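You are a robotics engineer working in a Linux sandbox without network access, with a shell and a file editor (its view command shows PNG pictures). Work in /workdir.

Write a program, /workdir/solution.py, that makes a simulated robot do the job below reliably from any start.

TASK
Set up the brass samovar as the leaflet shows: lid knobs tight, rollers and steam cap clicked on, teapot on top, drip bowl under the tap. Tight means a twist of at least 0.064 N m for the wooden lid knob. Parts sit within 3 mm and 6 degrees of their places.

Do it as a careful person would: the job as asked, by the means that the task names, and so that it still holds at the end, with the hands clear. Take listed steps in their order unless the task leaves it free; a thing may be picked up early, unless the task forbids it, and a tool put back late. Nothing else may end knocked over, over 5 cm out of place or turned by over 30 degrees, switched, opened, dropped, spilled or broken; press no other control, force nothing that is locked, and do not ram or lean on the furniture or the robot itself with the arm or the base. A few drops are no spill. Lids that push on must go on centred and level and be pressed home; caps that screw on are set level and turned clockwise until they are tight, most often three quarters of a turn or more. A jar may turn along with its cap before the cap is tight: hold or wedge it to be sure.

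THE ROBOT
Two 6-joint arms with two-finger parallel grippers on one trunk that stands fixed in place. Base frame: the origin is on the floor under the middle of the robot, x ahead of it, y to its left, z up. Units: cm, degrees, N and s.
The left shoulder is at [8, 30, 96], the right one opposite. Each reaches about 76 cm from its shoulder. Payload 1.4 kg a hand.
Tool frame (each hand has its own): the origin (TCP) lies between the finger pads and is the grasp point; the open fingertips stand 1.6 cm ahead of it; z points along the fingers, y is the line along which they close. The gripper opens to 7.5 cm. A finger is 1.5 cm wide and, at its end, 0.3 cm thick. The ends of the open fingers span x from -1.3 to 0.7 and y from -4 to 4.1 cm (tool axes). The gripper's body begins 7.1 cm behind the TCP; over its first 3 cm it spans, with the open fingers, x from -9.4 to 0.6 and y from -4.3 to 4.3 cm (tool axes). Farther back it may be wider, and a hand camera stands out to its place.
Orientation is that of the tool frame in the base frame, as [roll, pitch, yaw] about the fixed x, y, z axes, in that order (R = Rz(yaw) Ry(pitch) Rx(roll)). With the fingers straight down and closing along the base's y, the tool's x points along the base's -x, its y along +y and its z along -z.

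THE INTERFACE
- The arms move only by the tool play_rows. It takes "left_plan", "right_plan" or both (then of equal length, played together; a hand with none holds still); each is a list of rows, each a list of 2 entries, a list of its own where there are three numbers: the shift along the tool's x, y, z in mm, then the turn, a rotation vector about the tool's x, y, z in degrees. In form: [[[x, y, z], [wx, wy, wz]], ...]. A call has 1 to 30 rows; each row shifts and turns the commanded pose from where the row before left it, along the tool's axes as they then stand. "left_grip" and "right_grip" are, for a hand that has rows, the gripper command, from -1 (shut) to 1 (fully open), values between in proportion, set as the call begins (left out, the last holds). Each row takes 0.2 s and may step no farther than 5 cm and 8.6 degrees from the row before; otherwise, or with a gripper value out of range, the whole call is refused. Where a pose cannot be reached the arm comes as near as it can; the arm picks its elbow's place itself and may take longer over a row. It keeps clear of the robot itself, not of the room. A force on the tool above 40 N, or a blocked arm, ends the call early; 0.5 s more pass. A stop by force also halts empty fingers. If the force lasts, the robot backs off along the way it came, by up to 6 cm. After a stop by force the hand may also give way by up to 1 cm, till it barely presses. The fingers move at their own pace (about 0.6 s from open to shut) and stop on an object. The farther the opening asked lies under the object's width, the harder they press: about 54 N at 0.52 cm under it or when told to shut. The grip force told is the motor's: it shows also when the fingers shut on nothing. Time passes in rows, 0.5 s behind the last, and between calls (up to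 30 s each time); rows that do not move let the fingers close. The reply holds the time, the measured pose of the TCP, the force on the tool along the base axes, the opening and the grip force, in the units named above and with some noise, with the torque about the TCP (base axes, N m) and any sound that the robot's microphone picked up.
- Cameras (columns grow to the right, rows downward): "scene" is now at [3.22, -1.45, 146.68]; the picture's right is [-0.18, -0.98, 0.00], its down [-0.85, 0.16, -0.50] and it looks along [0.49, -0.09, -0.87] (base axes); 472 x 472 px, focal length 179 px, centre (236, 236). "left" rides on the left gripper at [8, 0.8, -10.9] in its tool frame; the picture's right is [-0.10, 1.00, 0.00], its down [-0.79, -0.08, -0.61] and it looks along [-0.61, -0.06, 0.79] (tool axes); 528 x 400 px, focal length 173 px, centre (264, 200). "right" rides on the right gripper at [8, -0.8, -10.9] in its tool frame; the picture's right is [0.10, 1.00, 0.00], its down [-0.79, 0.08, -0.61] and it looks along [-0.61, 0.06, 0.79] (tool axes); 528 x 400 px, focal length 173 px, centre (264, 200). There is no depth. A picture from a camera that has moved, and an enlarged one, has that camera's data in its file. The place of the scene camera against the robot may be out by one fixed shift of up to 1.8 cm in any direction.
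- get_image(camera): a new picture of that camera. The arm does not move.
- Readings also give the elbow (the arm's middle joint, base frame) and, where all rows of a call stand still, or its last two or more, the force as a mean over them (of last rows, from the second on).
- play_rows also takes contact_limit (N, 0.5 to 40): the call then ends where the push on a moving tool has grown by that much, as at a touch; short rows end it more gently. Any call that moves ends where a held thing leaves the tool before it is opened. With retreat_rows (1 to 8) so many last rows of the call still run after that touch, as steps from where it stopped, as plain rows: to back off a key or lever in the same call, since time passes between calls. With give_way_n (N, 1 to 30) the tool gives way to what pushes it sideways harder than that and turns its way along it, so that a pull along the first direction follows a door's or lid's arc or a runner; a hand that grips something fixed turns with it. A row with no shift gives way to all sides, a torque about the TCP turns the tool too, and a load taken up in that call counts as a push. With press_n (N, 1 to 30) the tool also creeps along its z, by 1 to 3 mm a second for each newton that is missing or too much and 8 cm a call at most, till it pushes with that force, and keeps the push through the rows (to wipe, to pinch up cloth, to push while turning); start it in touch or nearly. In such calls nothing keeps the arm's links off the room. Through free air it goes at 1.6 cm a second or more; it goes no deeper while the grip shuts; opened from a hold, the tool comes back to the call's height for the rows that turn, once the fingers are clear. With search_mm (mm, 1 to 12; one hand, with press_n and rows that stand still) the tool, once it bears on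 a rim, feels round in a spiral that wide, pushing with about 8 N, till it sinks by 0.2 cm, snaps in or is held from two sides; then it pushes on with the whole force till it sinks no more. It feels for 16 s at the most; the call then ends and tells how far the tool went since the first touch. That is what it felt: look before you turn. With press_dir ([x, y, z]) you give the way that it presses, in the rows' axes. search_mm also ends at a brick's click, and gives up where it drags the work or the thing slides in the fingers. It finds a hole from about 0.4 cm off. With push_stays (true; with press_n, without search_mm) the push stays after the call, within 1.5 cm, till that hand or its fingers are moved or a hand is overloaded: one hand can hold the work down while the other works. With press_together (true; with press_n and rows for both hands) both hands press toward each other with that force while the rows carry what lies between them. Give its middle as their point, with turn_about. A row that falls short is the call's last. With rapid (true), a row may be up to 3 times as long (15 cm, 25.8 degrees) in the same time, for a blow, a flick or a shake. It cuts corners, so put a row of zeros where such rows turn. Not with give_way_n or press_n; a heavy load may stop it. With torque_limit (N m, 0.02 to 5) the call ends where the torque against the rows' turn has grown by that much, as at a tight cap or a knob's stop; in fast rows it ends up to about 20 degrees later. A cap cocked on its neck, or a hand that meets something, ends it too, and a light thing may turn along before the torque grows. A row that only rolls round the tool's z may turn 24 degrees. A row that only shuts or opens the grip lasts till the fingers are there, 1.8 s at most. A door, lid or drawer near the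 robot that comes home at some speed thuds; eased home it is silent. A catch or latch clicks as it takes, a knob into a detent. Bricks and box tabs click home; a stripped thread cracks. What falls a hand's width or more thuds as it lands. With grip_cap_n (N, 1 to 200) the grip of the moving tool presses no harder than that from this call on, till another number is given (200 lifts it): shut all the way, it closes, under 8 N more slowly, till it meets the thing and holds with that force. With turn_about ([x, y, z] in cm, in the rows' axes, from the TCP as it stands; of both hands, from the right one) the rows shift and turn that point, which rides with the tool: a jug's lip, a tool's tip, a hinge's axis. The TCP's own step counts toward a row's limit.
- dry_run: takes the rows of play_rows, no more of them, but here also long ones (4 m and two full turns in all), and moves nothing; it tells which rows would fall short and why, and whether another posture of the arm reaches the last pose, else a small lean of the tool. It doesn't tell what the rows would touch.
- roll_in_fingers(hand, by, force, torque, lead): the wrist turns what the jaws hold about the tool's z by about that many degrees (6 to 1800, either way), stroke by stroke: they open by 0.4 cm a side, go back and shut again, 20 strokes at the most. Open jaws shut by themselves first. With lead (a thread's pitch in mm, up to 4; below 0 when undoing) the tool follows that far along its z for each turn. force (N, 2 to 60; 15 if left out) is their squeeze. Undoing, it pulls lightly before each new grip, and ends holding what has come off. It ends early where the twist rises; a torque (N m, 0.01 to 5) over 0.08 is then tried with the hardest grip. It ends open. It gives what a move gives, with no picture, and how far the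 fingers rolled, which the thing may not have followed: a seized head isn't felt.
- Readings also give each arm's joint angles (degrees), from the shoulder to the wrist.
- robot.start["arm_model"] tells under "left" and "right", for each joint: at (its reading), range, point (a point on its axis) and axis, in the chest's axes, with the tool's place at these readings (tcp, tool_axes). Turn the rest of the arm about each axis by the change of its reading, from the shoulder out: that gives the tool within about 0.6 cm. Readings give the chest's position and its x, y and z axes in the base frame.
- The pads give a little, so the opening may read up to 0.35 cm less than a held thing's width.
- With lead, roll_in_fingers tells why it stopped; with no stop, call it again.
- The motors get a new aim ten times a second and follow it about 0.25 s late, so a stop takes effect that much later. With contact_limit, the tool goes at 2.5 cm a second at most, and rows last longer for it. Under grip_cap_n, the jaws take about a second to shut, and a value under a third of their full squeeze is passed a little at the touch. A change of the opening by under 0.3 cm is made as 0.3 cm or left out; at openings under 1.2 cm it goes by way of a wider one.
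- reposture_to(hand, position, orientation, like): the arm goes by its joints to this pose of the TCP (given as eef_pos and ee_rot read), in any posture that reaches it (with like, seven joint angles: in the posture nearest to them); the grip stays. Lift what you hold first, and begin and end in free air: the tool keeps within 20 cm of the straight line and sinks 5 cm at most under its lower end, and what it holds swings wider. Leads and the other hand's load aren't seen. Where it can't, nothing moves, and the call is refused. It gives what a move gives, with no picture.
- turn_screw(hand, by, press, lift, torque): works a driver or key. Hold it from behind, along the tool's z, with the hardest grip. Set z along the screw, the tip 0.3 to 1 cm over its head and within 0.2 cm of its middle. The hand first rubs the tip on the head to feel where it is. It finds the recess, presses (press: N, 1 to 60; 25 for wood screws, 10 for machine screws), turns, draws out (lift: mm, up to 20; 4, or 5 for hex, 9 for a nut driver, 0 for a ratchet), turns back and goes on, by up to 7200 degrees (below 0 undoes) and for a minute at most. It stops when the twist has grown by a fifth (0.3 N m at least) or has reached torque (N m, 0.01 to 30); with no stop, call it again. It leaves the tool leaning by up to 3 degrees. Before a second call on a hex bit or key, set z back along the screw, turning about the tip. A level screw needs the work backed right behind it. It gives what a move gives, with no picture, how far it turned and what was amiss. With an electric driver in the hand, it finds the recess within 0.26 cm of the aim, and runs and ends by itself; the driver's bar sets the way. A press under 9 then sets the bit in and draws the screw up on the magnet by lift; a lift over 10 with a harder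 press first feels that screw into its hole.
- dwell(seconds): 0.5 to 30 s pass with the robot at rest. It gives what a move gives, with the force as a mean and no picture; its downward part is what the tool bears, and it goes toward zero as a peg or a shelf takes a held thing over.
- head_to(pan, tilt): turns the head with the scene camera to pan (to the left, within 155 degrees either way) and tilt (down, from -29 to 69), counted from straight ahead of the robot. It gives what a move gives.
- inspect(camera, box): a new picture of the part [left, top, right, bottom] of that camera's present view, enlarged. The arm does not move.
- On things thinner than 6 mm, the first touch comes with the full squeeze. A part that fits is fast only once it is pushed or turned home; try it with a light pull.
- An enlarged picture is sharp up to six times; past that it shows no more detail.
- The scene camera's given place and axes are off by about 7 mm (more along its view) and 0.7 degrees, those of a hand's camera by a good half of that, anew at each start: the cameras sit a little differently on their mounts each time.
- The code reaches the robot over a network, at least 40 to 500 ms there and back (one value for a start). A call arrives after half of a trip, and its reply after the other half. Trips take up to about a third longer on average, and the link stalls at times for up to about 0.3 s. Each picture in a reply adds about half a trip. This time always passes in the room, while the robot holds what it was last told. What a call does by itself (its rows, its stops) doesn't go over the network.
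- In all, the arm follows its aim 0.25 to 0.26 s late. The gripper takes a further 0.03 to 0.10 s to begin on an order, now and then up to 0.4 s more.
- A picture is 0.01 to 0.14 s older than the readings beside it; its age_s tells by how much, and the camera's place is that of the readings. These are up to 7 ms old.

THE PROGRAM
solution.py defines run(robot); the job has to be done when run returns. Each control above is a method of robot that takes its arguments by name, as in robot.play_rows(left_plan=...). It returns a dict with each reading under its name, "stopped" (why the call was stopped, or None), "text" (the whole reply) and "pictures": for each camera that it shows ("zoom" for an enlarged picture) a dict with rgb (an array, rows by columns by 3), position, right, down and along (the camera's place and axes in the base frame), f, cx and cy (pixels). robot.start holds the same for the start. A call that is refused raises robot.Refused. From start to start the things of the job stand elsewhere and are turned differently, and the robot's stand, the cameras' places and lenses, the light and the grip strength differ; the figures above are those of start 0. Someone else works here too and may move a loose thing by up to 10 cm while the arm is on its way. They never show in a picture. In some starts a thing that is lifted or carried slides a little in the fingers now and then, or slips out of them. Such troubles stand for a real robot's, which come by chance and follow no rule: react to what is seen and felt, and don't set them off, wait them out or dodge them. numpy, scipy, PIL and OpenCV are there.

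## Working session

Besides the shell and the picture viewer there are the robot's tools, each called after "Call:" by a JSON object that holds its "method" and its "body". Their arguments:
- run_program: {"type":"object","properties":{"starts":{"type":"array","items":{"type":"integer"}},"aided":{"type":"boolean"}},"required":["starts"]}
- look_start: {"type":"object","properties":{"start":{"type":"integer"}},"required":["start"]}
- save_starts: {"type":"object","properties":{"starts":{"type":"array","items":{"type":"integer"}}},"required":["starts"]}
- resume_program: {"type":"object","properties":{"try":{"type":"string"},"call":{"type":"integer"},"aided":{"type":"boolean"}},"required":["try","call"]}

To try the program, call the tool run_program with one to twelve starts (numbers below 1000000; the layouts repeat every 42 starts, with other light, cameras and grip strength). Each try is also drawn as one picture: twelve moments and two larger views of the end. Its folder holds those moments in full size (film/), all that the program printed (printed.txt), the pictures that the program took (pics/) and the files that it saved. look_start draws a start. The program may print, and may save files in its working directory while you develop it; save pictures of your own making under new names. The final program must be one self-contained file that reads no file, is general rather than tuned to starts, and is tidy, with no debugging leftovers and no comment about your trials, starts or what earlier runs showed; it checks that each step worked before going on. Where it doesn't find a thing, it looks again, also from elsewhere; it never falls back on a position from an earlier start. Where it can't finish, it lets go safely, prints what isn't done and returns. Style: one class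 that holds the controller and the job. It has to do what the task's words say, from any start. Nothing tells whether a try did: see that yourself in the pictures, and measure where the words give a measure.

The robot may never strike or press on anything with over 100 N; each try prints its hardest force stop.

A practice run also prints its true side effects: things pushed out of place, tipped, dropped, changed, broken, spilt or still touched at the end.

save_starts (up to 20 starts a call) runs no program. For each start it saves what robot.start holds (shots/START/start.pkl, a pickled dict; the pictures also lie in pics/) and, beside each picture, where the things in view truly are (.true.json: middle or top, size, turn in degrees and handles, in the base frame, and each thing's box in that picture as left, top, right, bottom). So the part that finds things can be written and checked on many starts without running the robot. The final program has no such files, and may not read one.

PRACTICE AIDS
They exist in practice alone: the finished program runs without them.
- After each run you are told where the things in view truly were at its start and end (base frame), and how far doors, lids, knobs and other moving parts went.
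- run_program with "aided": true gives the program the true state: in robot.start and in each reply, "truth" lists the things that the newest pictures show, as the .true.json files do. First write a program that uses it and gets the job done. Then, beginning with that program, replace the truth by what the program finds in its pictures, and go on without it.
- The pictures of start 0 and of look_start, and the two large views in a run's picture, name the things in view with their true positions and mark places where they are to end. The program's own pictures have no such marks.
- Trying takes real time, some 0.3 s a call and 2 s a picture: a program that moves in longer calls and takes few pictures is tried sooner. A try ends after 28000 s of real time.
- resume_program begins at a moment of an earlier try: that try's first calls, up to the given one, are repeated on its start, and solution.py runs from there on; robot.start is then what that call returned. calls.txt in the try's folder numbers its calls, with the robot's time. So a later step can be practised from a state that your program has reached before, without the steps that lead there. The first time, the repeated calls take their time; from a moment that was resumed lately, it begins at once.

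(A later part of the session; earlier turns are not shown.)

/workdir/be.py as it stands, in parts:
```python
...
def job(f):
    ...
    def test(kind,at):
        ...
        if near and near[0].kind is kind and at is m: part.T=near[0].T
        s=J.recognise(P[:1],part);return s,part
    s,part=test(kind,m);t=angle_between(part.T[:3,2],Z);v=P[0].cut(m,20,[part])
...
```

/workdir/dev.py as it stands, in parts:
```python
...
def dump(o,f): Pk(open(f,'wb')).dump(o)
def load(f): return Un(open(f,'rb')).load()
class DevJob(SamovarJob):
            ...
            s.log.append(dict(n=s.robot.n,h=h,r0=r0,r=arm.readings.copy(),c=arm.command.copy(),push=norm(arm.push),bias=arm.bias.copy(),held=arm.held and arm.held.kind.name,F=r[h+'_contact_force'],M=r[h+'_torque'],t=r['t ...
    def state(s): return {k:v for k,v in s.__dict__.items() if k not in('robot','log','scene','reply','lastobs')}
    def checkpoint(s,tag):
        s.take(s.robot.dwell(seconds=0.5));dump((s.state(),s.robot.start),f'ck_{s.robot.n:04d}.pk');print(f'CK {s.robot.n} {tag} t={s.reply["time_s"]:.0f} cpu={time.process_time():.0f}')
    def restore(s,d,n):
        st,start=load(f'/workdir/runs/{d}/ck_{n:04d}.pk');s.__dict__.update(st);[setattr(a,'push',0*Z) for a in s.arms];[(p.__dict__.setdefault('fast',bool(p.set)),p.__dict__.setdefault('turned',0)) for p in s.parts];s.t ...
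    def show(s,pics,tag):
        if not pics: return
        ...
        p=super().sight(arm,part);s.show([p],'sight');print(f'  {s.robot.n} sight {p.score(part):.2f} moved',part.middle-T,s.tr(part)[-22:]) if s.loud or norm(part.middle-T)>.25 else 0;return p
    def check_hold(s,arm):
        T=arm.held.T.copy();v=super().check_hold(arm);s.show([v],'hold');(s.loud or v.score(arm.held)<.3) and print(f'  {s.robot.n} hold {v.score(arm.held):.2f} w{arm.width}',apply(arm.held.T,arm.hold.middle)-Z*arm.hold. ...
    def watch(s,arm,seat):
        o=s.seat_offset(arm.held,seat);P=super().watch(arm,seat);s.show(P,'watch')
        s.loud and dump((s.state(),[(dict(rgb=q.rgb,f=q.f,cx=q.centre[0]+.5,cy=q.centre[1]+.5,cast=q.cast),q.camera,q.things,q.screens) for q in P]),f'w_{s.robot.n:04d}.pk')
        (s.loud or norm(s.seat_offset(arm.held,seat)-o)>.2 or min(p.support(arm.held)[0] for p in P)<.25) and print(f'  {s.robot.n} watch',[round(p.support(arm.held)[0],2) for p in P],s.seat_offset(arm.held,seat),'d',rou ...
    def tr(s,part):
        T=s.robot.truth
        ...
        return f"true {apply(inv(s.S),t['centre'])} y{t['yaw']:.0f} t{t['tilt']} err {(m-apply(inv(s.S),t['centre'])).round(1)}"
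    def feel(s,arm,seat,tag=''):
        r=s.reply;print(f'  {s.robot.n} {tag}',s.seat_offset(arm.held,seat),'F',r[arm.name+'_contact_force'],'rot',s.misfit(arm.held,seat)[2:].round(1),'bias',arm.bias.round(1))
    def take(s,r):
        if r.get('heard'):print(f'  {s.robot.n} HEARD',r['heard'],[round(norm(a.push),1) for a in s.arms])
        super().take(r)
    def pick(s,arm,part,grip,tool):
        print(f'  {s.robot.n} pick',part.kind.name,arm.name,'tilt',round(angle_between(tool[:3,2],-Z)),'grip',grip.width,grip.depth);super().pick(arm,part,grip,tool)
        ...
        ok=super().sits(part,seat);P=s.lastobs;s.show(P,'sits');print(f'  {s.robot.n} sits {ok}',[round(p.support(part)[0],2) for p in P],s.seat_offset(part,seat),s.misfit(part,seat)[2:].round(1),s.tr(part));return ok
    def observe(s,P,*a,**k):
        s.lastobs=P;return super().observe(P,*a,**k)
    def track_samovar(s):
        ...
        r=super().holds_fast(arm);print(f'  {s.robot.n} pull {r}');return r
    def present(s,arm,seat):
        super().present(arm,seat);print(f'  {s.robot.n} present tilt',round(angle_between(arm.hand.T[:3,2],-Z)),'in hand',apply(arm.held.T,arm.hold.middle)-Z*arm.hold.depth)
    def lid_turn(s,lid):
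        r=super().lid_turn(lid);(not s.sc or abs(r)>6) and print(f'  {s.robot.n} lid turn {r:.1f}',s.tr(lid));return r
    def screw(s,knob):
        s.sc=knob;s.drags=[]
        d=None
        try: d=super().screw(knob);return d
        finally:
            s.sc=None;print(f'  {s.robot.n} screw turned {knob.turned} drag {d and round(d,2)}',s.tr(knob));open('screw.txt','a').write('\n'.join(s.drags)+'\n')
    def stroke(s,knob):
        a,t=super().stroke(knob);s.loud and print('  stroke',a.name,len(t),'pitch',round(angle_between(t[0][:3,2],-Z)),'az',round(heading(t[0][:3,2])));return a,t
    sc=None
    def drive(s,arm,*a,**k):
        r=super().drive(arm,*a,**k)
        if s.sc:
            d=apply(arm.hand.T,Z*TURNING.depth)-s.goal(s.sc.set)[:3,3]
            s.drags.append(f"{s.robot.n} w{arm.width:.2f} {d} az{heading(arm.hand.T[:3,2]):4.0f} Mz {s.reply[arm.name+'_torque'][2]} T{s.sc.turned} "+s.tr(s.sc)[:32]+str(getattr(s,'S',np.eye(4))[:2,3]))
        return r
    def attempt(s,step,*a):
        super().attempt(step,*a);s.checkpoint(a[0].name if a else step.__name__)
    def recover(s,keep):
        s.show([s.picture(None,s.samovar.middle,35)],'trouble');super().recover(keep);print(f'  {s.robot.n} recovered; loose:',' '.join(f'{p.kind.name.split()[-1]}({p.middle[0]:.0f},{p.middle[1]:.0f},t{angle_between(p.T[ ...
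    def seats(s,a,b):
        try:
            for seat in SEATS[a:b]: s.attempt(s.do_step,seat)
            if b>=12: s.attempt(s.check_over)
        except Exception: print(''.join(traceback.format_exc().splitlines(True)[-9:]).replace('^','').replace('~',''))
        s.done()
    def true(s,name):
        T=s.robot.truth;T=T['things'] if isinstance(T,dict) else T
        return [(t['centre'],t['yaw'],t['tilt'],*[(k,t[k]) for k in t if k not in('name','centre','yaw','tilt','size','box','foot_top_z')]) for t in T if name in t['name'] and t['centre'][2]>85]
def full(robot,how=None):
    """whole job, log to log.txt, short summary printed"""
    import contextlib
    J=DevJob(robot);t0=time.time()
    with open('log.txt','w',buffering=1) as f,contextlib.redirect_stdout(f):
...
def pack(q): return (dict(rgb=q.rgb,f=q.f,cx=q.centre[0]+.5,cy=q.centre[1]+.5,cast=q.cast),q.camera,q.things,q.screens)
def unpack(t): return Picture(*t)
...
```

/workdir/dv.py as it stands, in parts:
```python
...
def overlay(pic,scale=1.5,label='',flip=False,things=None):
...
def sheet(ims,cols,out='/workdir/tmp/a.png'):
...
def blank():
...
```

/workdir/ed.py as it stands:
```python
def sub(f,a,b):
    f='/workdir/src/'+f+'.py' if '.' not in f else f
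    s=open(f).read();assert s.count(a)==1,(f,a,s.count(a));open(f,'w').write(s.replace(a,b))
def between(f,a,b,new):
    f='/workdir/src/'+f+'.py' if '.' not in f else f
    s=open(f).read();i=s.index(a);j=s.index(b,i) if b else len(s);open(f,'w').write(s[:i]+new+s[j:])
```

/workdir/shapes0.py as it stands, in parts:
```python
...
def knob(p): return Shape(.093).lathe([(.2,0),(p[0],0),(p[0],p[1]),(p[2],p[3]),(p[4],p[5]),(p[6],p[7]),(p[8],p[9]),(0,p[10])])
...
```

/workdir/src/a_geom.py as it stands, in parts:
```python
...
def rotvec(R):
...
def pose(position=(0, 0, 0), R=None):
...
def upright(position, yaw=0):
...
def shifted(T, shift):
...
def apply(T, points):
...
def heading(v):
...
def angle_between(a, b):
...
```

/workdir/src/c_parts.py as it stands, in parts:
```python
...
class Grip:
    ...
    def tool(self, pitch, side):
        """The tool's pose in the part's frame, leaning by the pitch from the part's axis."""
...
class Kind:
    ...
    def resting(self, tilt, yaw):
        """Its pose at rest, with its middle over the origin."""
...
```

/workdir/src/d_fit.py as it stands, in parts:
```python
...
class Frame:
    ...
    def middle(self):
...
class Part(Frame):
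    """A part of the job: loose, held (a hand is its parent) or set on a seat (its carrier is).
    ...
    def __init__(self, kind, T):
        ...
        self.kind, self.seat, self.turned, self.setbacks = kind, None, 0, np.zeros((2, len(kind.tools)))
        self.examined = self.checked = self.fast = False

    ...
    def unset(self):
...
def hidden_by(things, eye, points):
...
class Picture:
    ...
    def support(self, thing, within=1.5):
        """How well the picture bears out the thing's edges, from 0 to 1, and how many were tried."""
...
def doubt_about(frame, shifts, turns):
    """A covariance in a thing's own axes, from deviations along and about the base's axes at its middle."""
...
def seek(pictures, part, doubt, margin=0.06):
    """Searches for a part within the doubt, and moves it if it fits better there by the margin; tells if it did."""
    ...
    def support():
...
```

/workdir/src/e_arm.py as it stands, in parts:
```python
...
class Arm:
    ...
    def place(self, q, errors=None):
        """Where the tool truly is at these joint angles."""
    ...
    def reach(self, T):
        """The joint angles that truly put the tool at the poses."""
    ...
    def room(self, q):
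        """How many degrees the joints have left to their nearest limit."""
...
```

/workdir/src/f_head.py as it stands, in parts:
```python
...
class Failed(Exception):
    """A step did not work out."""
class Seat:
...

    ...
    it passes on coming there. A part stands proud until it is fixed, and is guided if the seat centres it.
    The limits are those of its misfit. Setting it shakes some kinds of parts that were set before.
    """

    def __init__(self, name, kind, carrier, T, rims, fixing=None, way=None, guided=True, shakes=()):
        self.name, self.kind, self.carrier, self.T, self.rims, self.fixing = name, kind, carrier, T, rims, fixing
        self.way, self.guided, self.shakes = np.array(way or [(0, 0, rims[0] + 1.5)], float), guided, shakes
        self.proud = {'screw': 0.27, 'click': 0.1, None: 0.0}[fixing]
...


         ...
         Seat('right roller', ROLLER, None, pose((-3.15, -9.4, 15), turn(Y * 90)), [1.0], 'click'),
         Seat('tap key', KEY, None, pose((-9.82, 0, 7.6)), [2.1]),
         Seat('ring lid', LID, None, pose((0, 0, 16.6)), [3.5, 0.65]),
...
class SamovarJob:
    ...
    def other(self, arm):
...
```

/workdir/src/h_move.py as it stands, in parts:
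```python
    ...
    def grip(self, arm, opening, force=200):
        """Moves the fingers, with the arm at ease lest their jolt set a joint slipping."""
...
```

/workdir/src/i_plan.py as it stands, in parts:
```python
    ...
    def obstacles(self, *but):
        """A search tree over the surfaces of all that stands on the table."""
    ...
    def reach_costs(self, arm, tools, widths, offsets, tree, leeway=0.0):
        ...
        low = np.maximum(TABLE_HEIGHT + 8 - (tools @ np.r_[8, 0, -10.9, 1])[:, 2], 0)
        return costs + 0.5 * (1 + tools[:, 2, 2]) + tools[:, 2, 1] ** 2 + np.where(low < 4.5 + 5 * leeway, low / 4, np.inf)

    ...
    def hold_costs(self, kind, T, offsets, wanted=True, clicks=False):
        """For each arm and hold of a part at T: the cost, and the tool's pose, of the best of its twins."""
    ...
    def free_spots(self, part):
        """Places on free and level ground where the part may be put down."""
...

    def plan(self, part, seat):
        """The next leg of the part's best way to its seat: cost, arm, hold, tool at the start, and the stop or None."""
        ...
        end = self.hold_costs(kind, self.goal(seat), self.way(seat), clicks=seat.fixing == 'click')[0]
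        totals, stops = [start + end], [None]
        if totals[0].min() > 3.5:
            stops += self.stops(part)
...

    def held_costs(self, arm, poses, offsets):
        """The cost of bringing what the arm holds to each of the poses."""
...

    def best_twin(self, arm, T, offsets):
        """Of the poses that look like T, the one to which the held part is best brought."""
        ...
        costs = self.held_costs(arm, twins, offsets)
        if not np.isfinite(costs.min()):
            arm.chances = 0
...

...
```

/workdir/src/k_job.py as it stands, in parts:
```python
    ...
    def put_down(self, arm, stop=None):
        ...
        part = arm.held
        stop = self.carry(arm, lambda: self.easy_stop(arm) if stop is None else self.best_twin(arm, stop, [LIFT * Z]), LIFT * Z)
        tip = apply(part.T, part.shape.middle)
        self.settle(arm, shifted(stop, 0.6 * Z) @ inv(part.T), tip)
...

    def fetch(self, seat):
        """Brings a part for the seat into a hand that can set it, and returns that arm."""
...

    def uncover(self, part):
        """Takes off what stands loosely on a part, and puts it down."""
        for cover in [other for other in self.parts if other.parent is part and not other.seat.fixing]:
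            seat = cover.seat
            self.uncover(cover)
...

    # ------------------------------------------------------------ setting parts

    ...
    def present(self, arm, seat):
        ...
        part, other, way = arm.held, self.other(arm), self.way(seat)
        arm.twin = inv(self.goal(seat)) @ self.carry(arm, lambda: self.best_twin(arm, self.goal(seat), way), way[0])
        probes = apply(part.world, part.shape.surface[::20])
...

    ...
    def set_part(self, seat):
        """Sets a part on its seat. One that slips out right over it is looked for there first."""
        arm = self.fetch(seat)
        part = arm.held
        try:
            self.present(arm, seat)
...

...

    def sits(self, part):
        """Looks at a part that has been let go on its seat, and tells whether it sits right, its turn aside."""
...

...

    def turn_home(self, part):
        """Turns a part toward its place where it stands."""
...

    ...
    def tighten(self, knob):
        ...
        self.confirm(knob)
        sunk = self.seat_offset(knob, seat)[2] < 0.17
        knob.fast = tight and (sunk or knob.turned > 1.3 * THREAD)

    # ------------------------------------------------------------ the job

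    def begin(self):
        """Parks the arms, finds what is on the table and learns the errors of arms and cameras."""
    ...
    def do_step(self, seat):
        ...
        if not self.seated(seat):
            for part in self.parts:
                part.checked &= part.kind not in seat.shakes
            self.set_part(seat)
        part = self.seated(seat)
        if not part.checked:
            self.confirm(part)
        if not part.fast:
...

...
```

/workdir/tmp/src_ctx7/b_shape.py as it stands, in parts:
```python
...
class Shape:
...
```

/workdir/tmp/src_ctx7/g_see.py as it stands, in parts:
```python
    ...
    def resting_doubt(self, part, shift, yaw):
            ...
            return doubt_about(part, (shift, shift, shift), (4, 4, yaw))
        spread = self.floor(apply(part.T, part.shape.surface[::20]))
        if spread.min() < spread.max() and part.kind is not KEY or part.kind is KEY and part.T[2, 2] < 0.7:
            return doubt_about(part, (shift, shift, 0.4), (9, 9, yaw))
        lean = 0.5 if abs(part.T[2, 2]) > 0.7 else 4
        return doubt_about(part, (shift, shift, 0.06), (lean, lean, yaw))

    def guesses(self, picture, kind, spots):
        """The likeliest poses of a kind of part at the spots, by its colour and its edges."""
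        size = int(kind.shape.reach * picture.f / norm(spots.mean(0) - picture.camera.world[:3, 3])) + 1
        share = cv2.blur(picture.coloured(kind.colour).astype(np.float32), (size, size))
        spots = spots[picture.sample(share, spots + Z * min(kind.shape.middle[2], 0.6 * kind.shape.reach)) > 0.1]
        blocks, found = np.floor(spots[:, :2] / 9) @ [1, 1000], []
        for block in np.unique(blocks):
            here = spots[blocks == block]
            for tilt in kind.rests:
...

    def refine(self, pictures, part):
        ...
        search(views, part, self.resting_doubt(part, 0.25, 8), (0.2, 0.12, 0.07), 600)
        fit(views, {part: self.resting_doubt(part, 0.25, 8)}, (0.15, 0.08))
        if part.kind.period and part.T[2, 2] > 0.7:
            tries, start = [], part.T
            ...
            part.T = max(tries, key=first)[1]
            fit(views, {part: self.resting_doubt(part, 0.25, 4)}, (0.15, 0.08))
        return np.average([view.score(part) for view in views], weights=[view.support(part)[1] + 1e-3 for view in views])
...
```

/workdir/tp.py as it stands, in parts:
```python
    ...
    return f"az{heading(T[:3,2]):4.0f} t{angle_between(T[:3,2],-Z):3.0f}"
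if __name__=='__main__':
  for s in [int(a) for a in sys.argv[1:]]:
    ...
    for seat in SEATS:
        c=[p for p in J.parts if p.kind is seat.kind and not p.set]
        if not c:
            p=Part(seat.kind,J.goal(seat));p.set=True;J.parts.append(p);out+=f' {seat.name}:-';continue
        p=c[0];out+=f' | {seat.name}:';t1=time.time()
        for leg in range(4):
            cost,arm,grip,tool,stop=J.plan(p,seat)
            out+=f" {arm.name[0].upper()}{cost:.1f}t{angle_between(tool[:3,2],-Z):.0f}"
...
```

```bash
cd /workdir; python3 - <<'EOF'
from ed import *
sub('k_job','''            for part in self.parts:
                part.checked &= part.kind not in seat.shakes
            self.set_part(seat)
''','''            self.set_part(seat)
            for part in self.parts:
                part.checked &= part.kind not in seat.shakes
''')
sub('k_job','''        for cover in [other for other in self.parts if other.parent is part and not other.seat.fixing]:
''','''        for cover in self.covers(part):
''')
sub('k_job','''    def uncover(self, part):
        """Takes off what stands loosely on a part, and puts it down."""''','''    def covers(self, part):
        return [other for other in self.parts if other.parent is part and not other.seat.fixing]

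    def uncover(self, part):
        """Takes off what stands loosely on a part, and puts it down."""''')
between('k_job','    def sits(self','    def turn_home','''    def sits(self, part, slack):
        """Looks at a part that has been let go on its seat, and tells whether it sits right, its turn aside."""
        self.track_samovar()
        pictures = self.views(part.middle, part.shape.reach + 2.5) + [self.picture(None, part.middle, part.shape.reach + 2.5)]
        free = {part: doubt_about(part, [0.15] * 3, [2, 2, 4])}
        self.observe(pictures, free)
        if seek(pictures, part, doubt_about(part, [0.3] * 3, [4, 4, 15])):
            self.observe(pictures, free)
        seen = any(support > 0.25 and count > 15 for support, count in (picture.support(part) for picture in pictures))
        return seen and (self.misfit(part, part.seat) < slack * part.seat.limits).all()

    def confirm(self, part):
        """Makes sure that a part sits right, by a second look if need be, and turns it to its place."""
        seat, probes = part.seat, apply(part.world, part.shape.surface[::20])
        screens = [thing for thing in [self.samovar, *self.parts] if thing is not part]
        if all(hidden_by(screens, arm.camera.world[:3, 3], probes).mean() > 0.7 for arm in self.watchers(part.middle)):
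            self.look_at(probes, (30, 60), (19, 25))
        for _ in range(6):
            slack = 1.2 if self.covers(part) else 1
            if not self.sits(part, slack) or abs(self.misturn(part)) > slack * MISTURN and part.kind is not LID:
                self.look_at(probes, (30, 60), (19, 25))
                if not self.sits(part, slack):
                    part.unset()
                    raise Failed(f'the {seat.name} does not sit right')
            if abs(self.misturn(part)) < slack * MISTURN:
                part.checked = True
                return
            self.uncover(part)
            self.turn_home(part)
        raise Failed(f'the {seat.name} does not turn to its place')

''')
sub('k_job','''        sunk = self.seat_offset(knob, seat)[2] < 0.17
        knob.fast = tight and (sunk or knob.turned > 1.3 * THREAD)
''','''        sunk = self.seat_offset(knob, seat)[2] < 0.17
        knob.fast, knob.stalled = tight and (sunk or knob.stalled), tight or knob.stalled
        if knob.turned > 2 * THREAD and not sunk and not knob.stalled:
            knob.unset()
            raise Failed(f'the thread of the {seat.name} does not catch')
''')
sub('d_fit','self.examined = self.checked = self.fast = False','self.examined = self.checked = self.stalled = self.fast = False')
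between('dev.py','    def restore','    def show','''    def restore(s,d,n):
        st,start=load(f'/workdir/runs/{d}/ck_{n:04d}.pk');s.__dict__.update(st);[setattr(a,'push',0*Z) for a in s.arms];s.take(s.robot.start);s.robot.start=start;s.robot.n=n
''')
between('dev.py','    def check_hold','    def tr(','''    def check_hold(s,arm):
        T=arm.held.T.copy();v=super().check_hold(arm);s.show([v],'hold');r=rotvec(arm.held.T@inv(T));(s.loud or v.support(arm.held)[0]<.35 or norm(r)>5) and print(f'  {s.robot.n} hold {v.support(arm.held)[0]:.2f} w{arm.width}',apply(arm.held.T,arm.grasp.middle)-Z*arm.grasp.depth,r.round(1));return v
    def watch(s,arm,seat):
        o=s.seat_offset(arm.held,seat);P=super().watch(arm,seat);s.show(P,'watch')
        s.loud and dump((s.state(),[pack(q) for q in P]),f'w_{s.robot.n:04d}.pk')
        (s.loud or norm(s.seat_offset(arm.held,seat)-o)>.25 or min(p.support(arm.held)[0] for p in P)<.25) and print(f'  {s.robot.n} watch',[round(p.support(arm.held)[0],2) for p in P],s.seat_offset(arm.held,seat),'d',round(norm(s.seat_offset(arm.held,seat)-o),2),'tilt',s.misfit(arm.held,seat)[2].round(1),s.tr(arm.held)[-22:]);return P
''')
between('dev.py','    def feel','    def take','''    def feel(s,arm,seat,tag=''):
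        r=s.reply;print(f'  {s.robot.n} {tag}',s.seat_offset(arm.held,seat),'tilt',s.misfit(arm.held,seat)[2].round(1))
''')
between('dev.py','    def pick','    def observe','''    def pick(s,arm,part,hold,tool):
        g=part.kind.grips[hold];print(f'  {s.robot.n} pick',part.kind.name,arm.name,'tilt',round(angle_between(tool[:3,2],-Z)),'grip',g.width,g.depth,'at',part.middle.round(),'t',round(angle_between(part.T[:3,2],Z)));return super().pick(arm,part,hold,tool)
    def put_down(s,arm,stop=None):
        p=arm.held;super().put_down(arm,stop);print(f'  {s.robot.n} put down','planned' if stop is not None else 'easy',p.middle.round(1),'t',round(angle_between(p.T[:3,2],Z)))
    def examine(s,part):
        try: P=super().examine(part);s.show(P,'examine');return P
        except Failed: print(f'  {s.robot.n} examine failed at',part.middle.round(1));raise
    def enter(s,arm,seat,rim,stray):
        ok=super().enter(arm,seat,rim,stray);(s.loud or not ok) and s.feel(arm,seat,f'enter {rim} {ok}');return ok
    def bed(s,arm,seat):
        ok=super().bed(arm,seat);s.feel(arm,seat,f'bed {ok}');return ok
    def turn_home(s,part):
        a=s.misturn(part);super().turn_home(part);print(f'  {s.robot.n} turned home {part.kind.name} from {a:.1f}')
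    def sits(s,part,slack):
        ok=super().sits(part,slack);P=s.lastobs;seat=part.seat;s.show(P,'sits');print(f'  {s.robot.n} sits {part.kind.name} {ok}',[round(p.support(part)[0],2) for p in P],s.seat_offset(part,seat),f'tilt {s.misfit(part,seat)[2]:.1f} turn {s.misturn(part):.1f}',s.tr(part));return ok
''')
between('dev.py','    def present','    def true(','''    def present(s,arm,seat):
        super().present(arm,seat);print(f'  {s.robot.n} present',seat.name,arm.name,'tilt',round(angle_between(arm.hand.T[:3,2],-Z)),'in hand',apply(arm.held.T,arm.grasp.middle)-Z*arm.grasp.depth)
    def lid_turn(s,lid):
        r=super().lid_turn(lid);abs(r)>5 and print(f'  {s.robot.n} lid turn {r:.1f}',s.tr(lid));return r
    def twirl(s,arm,knob,tools,firm):
        step,drag=super().twirl(arm,knob,tools,firm);firm and print(f'  {s.robot.n} stroke {5*step} turned {knob.turned} drag {drag:.2f}');return step,drag
    def tighten(s,knob):
        s.sc=knob;s.drags=[]
        try: super().tighten(knob)
        finally:
            s.sc=None;print(f'  {s.robot.n} tighten turned {knob.turned} fast {knob.fast}');open('screw.txt','a').write('\\n'.join(s.drags)+'\\n')
    sc=None
    def drive(s,arm,*a,**k):
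        r=super().drive(arm,*a,**k)
        if s.sc and s.sc.seat:
            d=apply(arm.hand.T,Z*TURNING.depth)-s.goal(s.sc.seat)[:3,3]
            s.drags.append(f"{s.robot.n} w{arm.width:.2f} {d} az{heading(arm.hand.T[:3,2]):4.0f} Mz {s.reply[arm.name+'_torque'][2]} T{s.sc.turned} "+s.tr(s.sc)[:32]+str(getattr(s,'S',np.eye(4))[:2,3]))
        return r
    def do_step(s,seat):
        super().do_step(seat);s.checkpoint(seat.name)
    def begin(s):
        super().begin();s.loosely()
    def loosely(s):
        print(f'  {s.robot.n} loose:',' '.join(f'{p.kind.name.split()[-1]}({p.middle[0]:.0f},{p.middle[1]:.0f},t{angle_between(p.T[:3,2],Z):.0f})' for p in s.parts if not p.parent))
    def recover(s,seat):
        s.show([s.picture(None,s.samovar.middle,35)],'trouble');n=len(s.parts);super().recover(seat);n<12 and s.loosely()
    only=None;limit=12;ntr=0
    def open_seats(s):
        return [] if s.ntr>s.limit else [x for x in super().open_seats() if s.only is None or SEATS.index(x) in s.only]
    def report(s,t):
        s.ntr+=1;print(f'Trouble {s.robot.n}: {t}.')
        if not isinstance(t,Failed): print(''.join(traceback.format_exc().splitlines(True)[-12:]).replace('^','').replace('~',''));s.ntr+=4
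''')
sub('dev.py','def full(robot,how=None):','''def start_no(): return int(os.getcwd().split('start')[-1])
def full(robot,how=None,**kw):''')
sub('dev.py','J=DevJob(robot);t0','J=DevJob(robot);J.__dict__.update(kw);t0')
sub('dev.py',"('robot','log','scene','reply','lastobs')","('robot','log','scene','reply','lastobs','only','limit','ntr')")
sub('tp.py','cost,arm,grip,tool,stop','cost,arm,hold,tool,stop')
s=open('tp.py').read().replace('not p.set]','not p.seat]').replace('p.set=True','p.seat=seat');open('tp.py','w').write(s)
EOF
python3 -c "import dv"; time python3 tp.py 0 1 3 4 7 11 18 19 2>&1 | sed 's/left /l/g;s/right /r/g' | cut -c1-330
```

```text
== 0 [56.4 -8. ]
 | lroller: L0.5t30 | rroller: L3.5t5 R0.3t25 | tap key: L0.9t38 | ring lid: R1.4t45 | lknob: L1.0t45 | rknob: L3.3t0 R0.3t30 | steam cap: R0.5t23 | flue cap: R0.2t35 | crown: R1.1t40 | teapot: R0.7t55 | teapot lid: R1.4t45 | drip bowl: R0.1t20 23 s
== 1 [ 55.19 -13.2 ]
 | lroller: L0.6t20 | rroller: L3.4t5 R0.2t20 | tap key: L2.0t53 | ring lid: R0.5t35 | lknob: Linft0 | rknob: L3.2t0 R0.2t30 | steam cap: R0.5t23 | flue cap: R0.1t30 | crown: R0.9t35 | teapot: R1.0t50 | teapot lid: R0.9t40 | drip bowl: R0.3t25 31 s
== 3 [41.8   0.44]
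 | lroller: L0.1t0 | rroller: L1.1t25 | tap key: L0.8t23 | ring lid: L0.2t20 | lknob: L0.1t23 | rknob: L0.1t22 | steam cap: R1.0t15 | flue cap: R0.1t25 | crown: R0.8t30 | teapot: R0.2t35 | teapot lid: R0.3t35 | drip bowl: R3.0t20 10 s
== 4 [ 44.6  -12.36]
 | lroller: L0.2t10 | rroller: L3.2t0 R0.1t10 | tap key: L0.8t23 | ring lid: R0.5t25 | lknob: L2.2t31 | rknob: L3.3t3 R0.3t27 | steam cap: R0.2t7 | flue cap: R0.2t35 | crown: R0.7t25 | teapot: R3.2t15 R0.1t30 | teapot lid: R0.3t30 | drip bowl: R0.1t25 35 s
== 7 [ 41.69 -13.26]
 | lroller: L0.4t0 | rroller: R2.8t45 | tap key: Linft81 | ring lid: R0.2t15 | lknob: L0.2t30 | rknob: L1.6t45 | steam cap: R0.1t7 | flue cap: R0.0t15 | crown: R0.7t25 | teapot: R0.1t30 | teapot lid: R1.5t30 | drip bowl: R0.2t30 13 s
== 11 [62.7  -2.72]
 | lroller: L0.7t30 | rroller: L4.5t15 R1.1t35 | tap key: Linft81 | ring lid: L4.7t15 R1.5t50 | lknob: L2.3t45 | rknob: L4.2t35 R0.6t3 steam cap:- | flue cap: R1.4t50 | crown: R1.3t55 | teapot: R4.6t50 L1.2t65 | teapot lid: Linft30 | drip bowl: R0.4t25 57 s
== 18 [53.3  -2.84]
 | lroller: L0.3t20 | rroller: L3.3t0 R0.2t20 | tap key: L4.2t16 | ring lid: L0.8t40 | lknob: L0.7t30 | rknob: L3.4t12 R0.3t27 | steam cap: R0.5t23 | flue cap: R0.2t35 | crown: R1.1t40 | teapot: R0.3t45 | teapot lid: R1.2t45 | drip bowl: R0.1t20 28 s
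== 19 [56.9   1.04]
 | lroller: L0.4t30 | rroller: L3.5t5 R0.4t25 | tap key: L0.8t23 | ring lid: L1.2t45 | lknob: L3.5t26 L0.3t27 | rknob: L1.9t45 | steam cap: R1.1t38 | flue cap: R0.8t45 | crown: R1.1t50 | teapot: R0.4t55 | teapot lid: L2.1t50 | drip bowl: R0.1t20 26 s
real	3m44.371s
user	3m39.202s
sys	0m0.600s
```

```bash
cd /workdir; cat > dp.py <<'EOF'
from tp import *
def setup(s,k):
    J=world(s)
    for seat in SEATS[:k]:
        c=[p for p in J.parts if p.kind is seat.kind and not p.seat]
        p=c[0] if c else Part(seat.kind,np.eye(4))
        if not c:J.parts.append(p)
        p.T=J.goal(seat);p.seat=seat
    seat=SEATS[k];p=[p for p in J.parts if p.kind is seat.kind and not p.seat][0];J.scene=J.obstacles(p)
    return J,seat,p
def show(kind,c,tag):
    pit=np.array([np.degrees(np.arctan2(-T[:3,2]@np.cross(T[:3,1],Z),-T[2,2])) for T in kind.tools])
    for a in (0,1):
        print(tag,'LR'[a],' '.join(f'g{list(dict.fromkeys(kind.grips)).index(kind.grips[i])}:{pit[i]:.0f}={c[a,i]:.1f}' for i in np.flatnonzero(np.isfinite(c[a])))[:600])
if __name__=='__main__':
  for s,k in ((1,4),(7,2),(11,2),(11,10)):
    J,seat,p=setup(s,k);print('==',s,seat.name,p.middle,p.T[:3,2])
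    show(p.kind,J.hold_costs(p.kind,p.T,[LIFT*Z])[0],'start')
    show(p.kind,J.hold_costs(p.kind,J.goal(seat),J.way(seat))[0],'end')
    print('spots',np.array(J.free_spots(p)))
EOF
python3 dp.py
```

```text
== 1 left knob [51.3  31.6  75.21] [-0. -0. -1.]
start L g0:180=0.0 g0:172=0.1 g0:165=0.1 g0:158=0.2 g0:150=0.4 g0:142=0.9 g0:135=1.5 g0:-142=1.1 g0:-150=0.4 g0:-158=0.3 g0:-165=0.2 g0:-172=0.1
start R 
end L g0:-45=0.4 g0:-53=0.2 g0:-60=0.3 g0:-68=0.3 g0:-75=0.4 g0:-82=0.4 g0:-90=0.5 g0:-98=0.6
end R g0:60=0.6 g0:53=0.4 g0:45=0.4 g0:38=0.4 g0:30=1.5 g0:-30=0.8 g0:-38=0.4 g0:-45=0.5 g0:-53=0.3 g0:-60=0.3 g0:-68=0.3 g0:-75=0.5 g0:-82=0.8 g0:-90=0.9
spots [[38.  -2.2 74. ]
 [40.   6.8 75. ]
 [49.   2.8 75. ]
 [48.  11.8 75. ]]
== 7 tap key [41.9  30.6  74.71] [-0.12 -0.98 -0.16]
start L g2:128=1.1 g2:120=0.9 g2:112=0.7 g2:105=0.5 g2:98=0.4 g2:90=0.5 g2:82=0.6 g2:75=0.8 g2:68=1.3 g2:60=1.8 g2:-82=0.7 g2:-90=0.5 g2:-98=0.4 g2:-105=0.4 g2:-112=0.6 g2:-120=0.8 g2:-128=1.5 g2:-135=2.8
start R 
end L g0:-15=1.8 g0:-23=1.2 g0:-30=1.3 g0:-38=1.8 g0:-45=1.8 g0:-53=1.2 g0:-60=0.8 g0:-68=0.7 g0:-75=0.6 g0:-82=1.0 g1:30=0.9 g1:23=0.5 g1:15=0.7 g1:7=1.0 g1:-23=0.5 g1:-30=0.1 g2:30=1.0 g2:23=0.5 g2:15=0.7 g2:7=1.0 g2:-23=0.7 g2:-30=0.1
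end R g0:75=0.6 g0:68=0.3 g0:60=0.2 g0:53=0.3 g0:45=0.9 g0:38=1.5 g0:30=1.6 g0:23=1.4 g0:15=1.3 g0:7=1.1 g0:0=0.9 g0:-7=0.9 g0:-15=1.0 g0:-23=1.2 g0:-30=1.3 g0:-38=1.8 g0:-45=1.8 g0:-53=1.2 g0:-60=0.8 g0:-68=0.7 g0:-75=0.9 g1:-23=0.0 g1:-30=0.1 g2:-15=1.2 g2:-23=0.0 g2:-30=0.1
spots [[ 28.    -6.26  74.  ]
 [ 53.   -24.26  74.  ]
 [ 30.   -23.26  74.  ]
 [ 47.    -0.26  74.  ]]
== 11 tap key [41.5  39.9  74.71] [-0.98 -0.1  -0.16]
start L 
start R 
end L g0:-38=4.7 g0:-45=1.9 g0:-53=1.2 g0:-60=0.8 g0:-68=0.7 g0:-75=0.6 g0:-82=1.0 g0:-90=1.6 g1:-38=0.1 g1:-45=0.1 g1:-53=0.2 g1:-60=0.2 g1:-68=0.3 g1:-75=0.7 g1:-82=1.1 g1:-90=2.2 g2:-38=0.1 g2:-45=0.1 g2:-53=0.2 g2:-60=0.2 g2:-68=0.3 g2:-75=0.6 g2:-82=1.1 g2:-90=1.9
end R g0:68=1.4 g0:60=0.8 g0:53=0.7 g0:45=1.3 g0:38=1.9 g0:30=2.0 g0:23=2.2 g0:15=3.4 g0:-38=2.2 g0:-45=1.8 g0:-53=1.2 g0:-60=0.8 g0:-68=0.7 g0:-75=0.7 g0:-82=1.8 g0:-90=3.2 g1:-23=0.4 g1:-30=0.1 g1:-38=0.1 g1:-45=0.1 g1:-53=0.2 g1:-60=0.2 g1:-68=0.3 g1:-75=0.7 g1:-82=1.1 g2:-23=0.4 g2:-30=0.1 g2:-38=0.1 g2:-45=0.1 g2:-53=0.2 g2:-60=0.2 g2:-68=0.3 g2:-75=0.6 g2:-82=1.1 g2:-90=4.0
spots [[ 44.     5.28  74.  ]
 [ 47.   -20.72  75.  ]
 [ 51.   -11.72  74.  ]
 [ 51.    -0.72  74.  ]]
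== 11 teapot lid [42.7 -6.2 75.4] [0. 0. 1.]
start L g0:30=0.2 g0:25=0.1 g0:20=0.1 g0:15=0.1 g0:10=0.1 g0:5=0.2 g0:0=0.3 g0:-5=0.7 g0:-10=0.9 g0:-15=0.0 g0:-20=0.0 g0:-25=0.1 g0:-30=0.1 g0:-35=0.2 g0:-40=0.6 g0:-45=0.9 g0:-50=1.3
start R g0:30=0.1 g0:25=0.1 g0:20=0.1 g0:15=0.0 g0:10=0.0 g0:5=0.0 g0:0=-0.0 g0:-5=0.0 g0:-10=0.0 g0:-15=0.0 g0:-20=0.0 g0:-25=0.1 g0:-30=0.1 g0:-35=0.2 g0:-40=0.6 g0:-45=0.9 g0:-50=1.3
end L g0:-65=0.5 g0:-70=0.3 g0:-75=0.4 g0:-80=0.4 g0:-85=0.5 g0:-90=0.5
end R g0:-60=0.5 g0:-65=0.3 g0:-70=0.3 g0:-75=0.4 g0:-80=0.4 g0:-85=0.5 g0:-90=0.5
spots [[44.    0.28 74.  ]
 [45.   -8.72 74.  ]
 [50.    7.28 74.  ]
 [47.   16.28 75.  ]]
```

```bash
cd /workdir; python3 - <<'EOF'
from dp import *
print([tuple(world(s).samovar.T[:2,3].round().astype(int).tolist()) for s in range(20)])
J,seat,p=setup(11,10);k=p.kind;G=J.goal(seat);print(G[:3,3])
for pitch in (40,45,50,55,60):
  for arm in J.arms:
    T=G@k.twins@k.grips[0].tool(pitch,1);q=arm.reach(T);q2=arm.reach(shifted(T,J.way(seat)[0]));r=np.minimum(arm.room(q),arm.room(q2));i=r.argmax();print(pitch,arm.name,r[i].round(1),q[i].round(),q2[i].round())
print(Arm.LOW,Arm.HIGH)
import json,pickle
st=pickle.load(open('shots/0/start.pkl','rb'));print([j['range'] for j in st['arm_model']['left']['joints']] if 'joints' in st['arm_model']['left'] else st['arm_model']['left'])
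EOF
```

```text
[(56, -8), (55, -13), (56, -10), (42, 0), (45, -12), (54, -7), (51, -8), (42, -13), (52, -3), (46, -14), (58, -9), (63, -3), (56, -7), (58, -8), (51, -14), (62, -4), (42, -8), (51, -9), (53, -3), (57, 1)]
[ 62.7   -2.72 103.29]
40 left -99.0 [ 34.  nan  nan  nan 113.  30.] [ 34.  nan  nan  nan 113.  30.]
40 right -99.0 [ 29.  nan  nan  nan 106.  20.] [ 29.  nan  nan  nan 106.  20.]
45 left -99.0 [ 35.  nan  nan  nan 116.  29.] [ 35.  nan  nan  nan 116.  29.]
45 right -99.0 [ 30.  nan  nan  nan 108.  19.] [ 30.  nan  nan  nan 108.  19.]
50 left -99.0 [ 36.  nan  nan  nan 119.  27.] [ 36.  nan  nan  nan 119.  27.]
50 right -99.0 [ 30.  nan  nan  nan 110.  18.] [ 30.  nan  nan  nan 110.  18.]
55 left -99.0 [ 37.  nan  nan  nan 122.  25.] [ 37.  nan  nan  nan 122.  25.]
55 right -99.0 [ 31.  nan  nan  nan 112.  17.] [ 31.  nan  nan  nan 112.  17.]
60 left -99.0 [ 37.  nan  nan  nan 124.  23.] [ 37.  nan  nan  nan 124.  23.]
60 right 25.7 [24. 40. 51. 30. 82. -5.] [24. 42. 42. 36. 82. -5.]
[-148  -88   16  -88    2 -118] [173 118 175  88 178 118]
{'at': [-0.23, 4.5, 0.0, 89.03, 86.05, 90.58, -0.47], 'range': [[-148.0, 173.0], [-88.0, 118.0], [0.0, 0.0], [2.0, 175.0], [-88.0, 88.0], [2.0, 178.0], [-118.0, 118.0]], 'point': [[6.0, 30.0, -4.09], [8.0, 30.01, 0.0], [8.0, 30.01, 0.0], [10.07, 30.01, 26.32], [34.89, 30.11, 30.8], [38.9, 30.13, 23.43], [34.97, 30.15, 19.87]], 'axis': [[0.0, 0.0, -1.0], [-0.0041, 1.0, 0.0], [0.0, 0.0, 0.0], [-0.0041, 1.0, 0.0], [-0.0041, 1.0, 0.0], [1.0, 0.0041, 0.0073], [-0.0072, -0.0102, 0.9999]], 'slides': [False, False, False, False, False, False, False], 'tcp': [30.67, 30.31, 6.74], 'tool_axes': [[-1.0, 0.0041, -0.0072], [0.004, 0.9999, 0.0102], [0.0072, 0.0102, -0.9999]]}
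```

```bash
cd /workdir; cat bs.py | head -30; ls runs/037* runs/038* -d; ls runs/038_start11 | head -30
```

```text
"""bs.py: survey benchmark on runs/038"""
from dev import *
from multiprocessing import Pool
def job(d):
    st,p,T=load(d+'/survey.pk');J=blank();J.__dict__.update(st);p=unpack(p);t0=time.time()
    J.find_parts(p);TP=true_parts(J,T);out=[];sc=[]
    for kind,m,yaw,tilt in TP:
        c=[q for q in J.parts if q.kind is kind and norm(q.middle-m)<1.2]
        if not c: out.append(f'MISS {kind.name} t{tilt}')
        else:
            t=angle_between(c[0].T[:3,2],Z);sc.append(f'{kind.name[-5:]}{p.cut(m,20,[c[0]]).score(c[0]):.2f}')
            if abs(t-tilt)>25 and kind is not ROLLER: out.append(f'TILT {kind.name} {t:.0f}/{tilt}')
    for q in J.parts:
        if not any(k is q.kind and norm(q.middle-m)<1.2 for k,m,_,_ in TP): out.append(f'FALSE {q.kind.name} {q.middle.round(0)} {p.cut(q.middle,20,[q]).score(q):.2f}')
    return f'{d[9:]} {time.time()-t0:.0f}s {out} '+(' '.join(sc) if '-v' in sys.argv else '')
if __name__=='__main__':
    with Pool(2) as P:
        for r in P.imap(job,sorted(glob.glob('runs/038_start*'))):print(r)
runs/037_start2
runs/038_start0
runs/038_start1
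runs/038_start10
runs/038_start11
runs/038_start18
runs/038_start19
runs/038_start4
runs/038_start7
calls.txt
ex_00.pk
ex_01.pk
ex_02.pk
ex_03.pk
ex_04.pk
ex_05.pk
ex_06.pk
ex_07.pk
ex_08.pk
ex_09.pk
ex_10.pk
ex_11.pk
film
film.png
log.pk
log.txt
pics
printed.txt
solution.py
survey.pk
```

```bash
cd /workdir; python3 - <<'EOF'
from ed import *
sub('i_plan',"np.where(low < 4.5 + 5 * leeway, low / 4, np.inf)","low / 4 + np.maximum(low - 4.5, 0)")
EOF
python3 - <<'EOF'
from dp import *
for s,k in ((1,4),(11,10),(15,10)):
    J,seat,p=setup(s,k);print('==',s,seat.name,p.middle,p.T[:3,2],J.table.T[:3,3])
    for leg in range(4):
        cost,arm,hold,tool,stop=J.plan(p,seat);print(arm.name,round(cost,1),desc(J,arm,tool),None if stop is None else (stop[:3,3],stop[:3,2]))
        if stop is None or cost>1e3:break
        p.T=stop
ims=[]
for s in (7,11,18):
    st,p,T=load(f'runs/038_start{s}/survey.pk') if 0 else (None,)*3
from dev import *
for s in (7,11,18):
  for f in sorted(glob.glob(f'runs/038_start{s}/ex_*.pk')):
    st,P,(kind,m,yaw,tilt)=load(f)
    if kind is KEY:
        J=blank();J.__dict__.update(st);P=[unpack(p) for p in P];part=Part(KEY,shifted(KEY.resting(99,0),[*m[:2],J.floor(m)]));sc=J.recognise(P,part);print(s,sc,part.middle,part.T[:3,2],yaw,tilt,apply(inv(J.boards[0].T),part.middle))
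        ims+=[overlay(p,.8,str(s),things=[part]) for p in P[:1]]
sheet(ims,3)
EOF
```

```text
== 1 left knob [51.3  31.6  75.21] [-0. -0. -1.] [ 31.8 -13.2  74. ]
left 7.4 az -65 t 38 (array([38.95,  6.19, 76.  ]), array([0.86, 0.5 , 0.05]))
left 0.4 az-150 t 12 None
== 11 teapot lid [42.7 -6.2 75.4] [0. 0. 1.] [37.5  -2.72 74.  ]
right 4.6 az  48 t 60 None
== 15 teapot lid [ 40.6 -13.4  75.4] [0. 0. 1.] [37.1  -3.56 74.  ]
right 4.2 az  54 t 55 None
7 0.5864912316575919 [42.38 30.7  74.69] [ 0.13  0.98 -0.17] 173.0 99 [ 7.75 17.27  0.69]
11 0.5055605818704008 [39.42 41.12 75.35] [-0.98 -0.13 -0.13] 96.0 99 [-12.31  15.09   1.35]
18 0.42819371852928656 [31.08 38.73 74.84] [-0.75  0.65 -0.13] -132.0 99 [-13.15  13.69   0.84]
```

View /workdir/tmp/a.png

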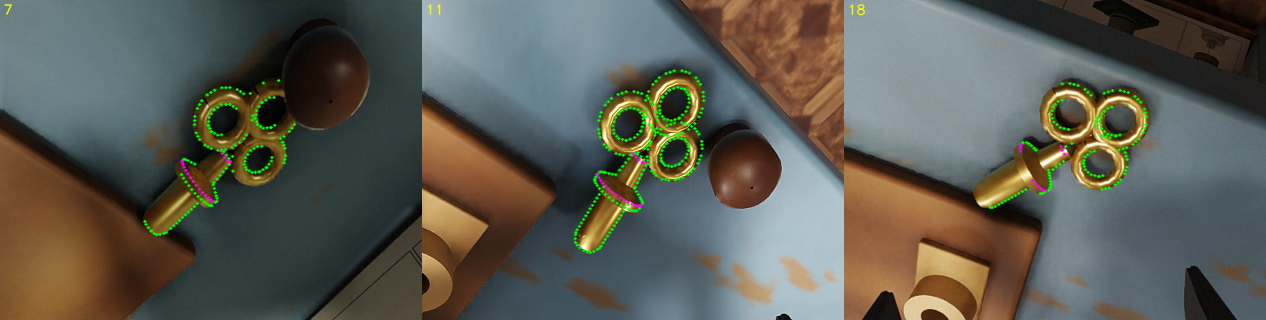

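```bash
cd /workdir; python3 - <<'EOF'
from ed import *
sub('f_head','''    The limits are those of its misfit. Setting it shakes some kinds of parts that were set before.
    """

    def __init__(self, name, kind, carrier, T, rims, fixing=None, way=None, guided=True, shakes=()):
''','''    The limits are those of its misfit. Setting it shakes some kinds of parts that were set before.
    askew are other turns at which it may go in, to be turned to its place afterwards.
    """

    def __init__(self, name, kind, carrier, T, rims, fixing=None, way=None, guided=True, shakes=(), askew=()):
''')
sub('f_head',"self.guided, self.shakes = np.array(way or [(0, 0, rims[0] + 1.5)], float), guided, shakes","self.guided, self.shakes, self.askew = np.array(way or [(0, 0, rims[0] + 1.5)], float), guided, shakes, askew")
sub('f_head',"pose((-9.82, 0, 7.6)), [2.1])","pose((-9.82, 0, 7.6)), [2.1], askew=(-55, -28, 28, 55))")
between('i_plan','    def plan(self','        totals, stops','''    def plan(self, part, seat=None):
        """The next leg of a part's best way to its seat, or anywhere: cost, arm, hold, tool at the start, and the stop or None."""
        kind, lift, self.scene = part.kind, [LIFT * Z], self.obstacles(part)
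        start, tools = self.hold_costs(kind, part.T, lift)
        start += np.array([grip.cost for grip in kind.grips]) + part.setbacks
        end = np.min([self.hold_costs(kind, T, self.way(seat), clicks=seat.fixing == 'click')[0] + cost
                      for T, cost in self.goals(seat)], 0) if seat else 0
''')
sub('i_plan','if totals[0].min() > 3.5:','if seat and totals[0].min() > 3.5 and np.isfinite(start.min()):')
between('i_plan','    def best_twin','        if not np.isfinite(costs.min()):','''    def best_twin(self, arm, places, offsets):
        """Of the poses that look like the places, each with a cost, the one to which the held part is best brought."""
        twins = np.vstack([T @ arm.held.kind.twins for T, _ in places])
        costs = self.held_costs(arm, twins, offsets) + np.repeat([cost for _, cost in places], len(arm.held.kind.twins))
''')
s=open('src/i_plan.py').read().rstrip('\n')+'''

    def goals(self, seat):
        """The poses in which a part may be let go on its seat, each with a cost."""
        return [(self.goal(seat) @ upright((0, 0, 0), yaw), 1.5 * bool(yaw) + abs(yaw) / 40) for yaw in (0, *seat.askew)]
'''
open('src/i_plan.py','w').write(s)
sub('k_job','''        stop = self.carry(arm, lambda: self.easy_stop(arm) if stop is None else self.best_twin(arm, stop, [LIFT * Z]), LIFT * Z)
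''','''        stop = self.carry(arm, lambda: self.easy_stop(arm) if stop is None else self.best_twin(arm, [(stop, 0)], [LIFT * Z]),
                          LIFT * Z)
''')
sub('k_job','self.best_twin(arm, self.goal(seat), way)','self.best_twin(arm, self.goals(seat), way)')
between('k_job','    def fetch(self','    # ------------------------------------------------------------ setting parts','''    def fetch(self, part, seat=None):
        """Brings a loose part into a hand, one that can set it on the seat if that is given, and returns that arm."""
        self.uncover(part)
        for _ in range(6):
            if not part.examined:
                self.examine(part)
            cost, arm, hold, tool, stop = self.plan(part, seat)
            if not np.isfinite(cost):
                self.make_room(part)
            elif self.pick(arm, part, hold, tool):
                if stop is None:
                    return arm
                self.put_down(arm, stop)
        raise Failed(f'no grip gets hold of the {part.kind.name}')

    def make_room(self, part):
        """Moves the nearest loose part that may be in the way of a grip, or else the part itself."""
        tree = cKDTree(apply(part.T, part.shape.surface))
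        gaps = {other: 4 if other is part else tree.query(apply(other.T, other.shape.surface))[0].min()
                for other in self.parts if not other.parent}
        for other in sorted(gaps, key=gaps.get):
            if gaps[other] < 10 and np.isfinite(self.plan(other)[0]):
                return self.put_down(self.fetch(other))
        part.examined = False
        raise Failed(f'no grip reaches the {part.kind.name}')

    def covers(self, part):
        return [other for other in self.parts if other.parent is part and not other.seat.fixing]

    def uncover(self, part):
        """Takes off what stands loosely on a part, and puts it down."""
        for cover in self.covers(part):
            cover.unset()
            self.put_down(self.fetch(cover))

''')
sub('k_job','''        arm = self.fetch(seat)
        part = arm.held
        try:''','''        arm = next((arm for arm in self.arms if arm.held), None)
        if not arm:
            loose = self.loose(seat.kind)
            loose = [part for part in loose if self.aloft(part)] or loose
            arm = self.fetch(min(loose, key=lambda part: self.plan(part, seat)[0]) if loose[1:] else loose[0], seat)
        part = arm.held
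        try:''')
between('g_see','        spread = self.floor','    def guesses','''        spread = self.floor(apply(part.T, part.shape.surface[::20]))
        if spread.min() < spread.max():
            return doubt_about(part, (shift, shift, 1.5 * shift), (35 * shift, 35 * shift, yaw))
        lean = 0.5 if abs(part.T[2, 2]) > 0.7 else 4
        return doubt_about(part, (shift, shift, 0.06), (lean, lean, yaw))

    def ground(self, part, picture):
        """Moves a part that seems to float over the table, or to be sunk in it, along the line of sight."""
        points, ray = apply(part.T, part.shape.surface), part.middle - picture.camera.world[:3, 3]
        rise = np.clip(0, (self.floor(points, -0.4) - points[:, 2]).max(), (self.floor(points, 0.3) - points[:, 2]).max())
        if not self.aloft(part):
            part.T = shifted(part.T, rise * ray / min(ray[2], -0.4 * norm(ray)))

''')
sub('g_see','''        fit(views, {part: self.resting_doubt(part, 0.25, 8)}, (0.15, 0.08))
''','''        for shift in (0.25, 0.1):
            self.ground(part, pictures[0])
            fit(views, {part: self.resting_doubt(part, shift, 8)}, (0.6 * shift, 0.08))
''')
sub('g_see','fit(views, {part: self.resting_doubt(part, 0.25, 4)}','fit(views, {part: self.resting_doubt(part, 0.15, 4)}')
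sub('be.py','J.recognise(P[:1],part)','J.recognise(P,part)')
EOF
python3 -c "import dv"; python3 be.py; python3 - <<'EOF'
from dp import *
J,seat,p=setup(7,2)
for leg in range(4):
    cost,arm,hold,tool,stop=J.plan(p,seat);print(arm.name,round(cost,1),desc(J,arm,tool),None if stop is None else (stop[:3,3],stop[:3,2]))
    if stop is None or cost>1e3:break
    p.T=stop
EOF
```

```text
ring lid       score [0.62 0.64 0.68] sup [0.58 0.6  0.66] tint [0.81 0.84 0.88] err [0.21 0.29] tilt [0. 0.] wrong [0. 0.]
teapot         score [0.57 0.62 0.69] sup [0.59 0.61 0.71] tint [0.79 0.82 0.86] err [0.56 0.67] tilt [1. 1.] wrong [0. 0.]
crown          score [0.64 0.67 0.7 ] sup [0.66 0.71 0.73] tint [0.73 0.75 0.84] err [0.17 0.25] tilt [0. 0.] wrong [0. 0.]
drip bowl      score [0.62 0.64 0.65] sup [0.65 0.65 0.7 ] tint [0.59 0.6  0.7 ] err [0.15 0.34] tilt [1. 1.] wrong [0. 0.]
teapot lid     score [0.72 0.72 0.77] sup [0.64 0.66 0.82] tint [0.82 0.83 0.86] err [0.21 0.43] tilt [1. 1.] wrong [0. 0.]
flue cap       score [0.63 0.63 0.66] sup [0.67 0.68 0.71] tint [0.53 0.53 0.58] err [0.2  0.26] tilt [1. 1.] wrong [0. 0.]
handle roller  score [0.41 0.44 0.52] sup [0.38 0.46 0.56] tint [0.53 0.62 0.84] err [0.32 0.32] tilt [0. 0.] wrong [0. 0.]
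tap key        score [0.47 0.47 0.54] sup [0.46 0.5  0.58] tint [0.79 0.82 0.86] err [0.41 0.41] tilt [2. 2.] wrong [0. 0.]
lid knob       score [0.08 0.48 0.56] sup [0.26 0.5  0.61] tint [0.   0.54 0.76] err [0.44 1.89] tilt [ 3. 97.] wrong [0. 0.]
steam cap      score [0.74 0.74 0.76] sup [0.77 0.77 0.81] tint [0.7  0.73 0.78] err [0.12 0.21] tilt [1. 1.] wrong [0. 0.]
left 16.1 az  83 t 17 (array([29.51, -8.87, 75.19]), array([-0.49,  0.86, -0.16]))
right 11.8 az -60 t  1 (array([ 53.  , -21.25,  75.19]), array([-0.  , -0.99, -0.16]))
right 7.8 az  90 t 32 None
```

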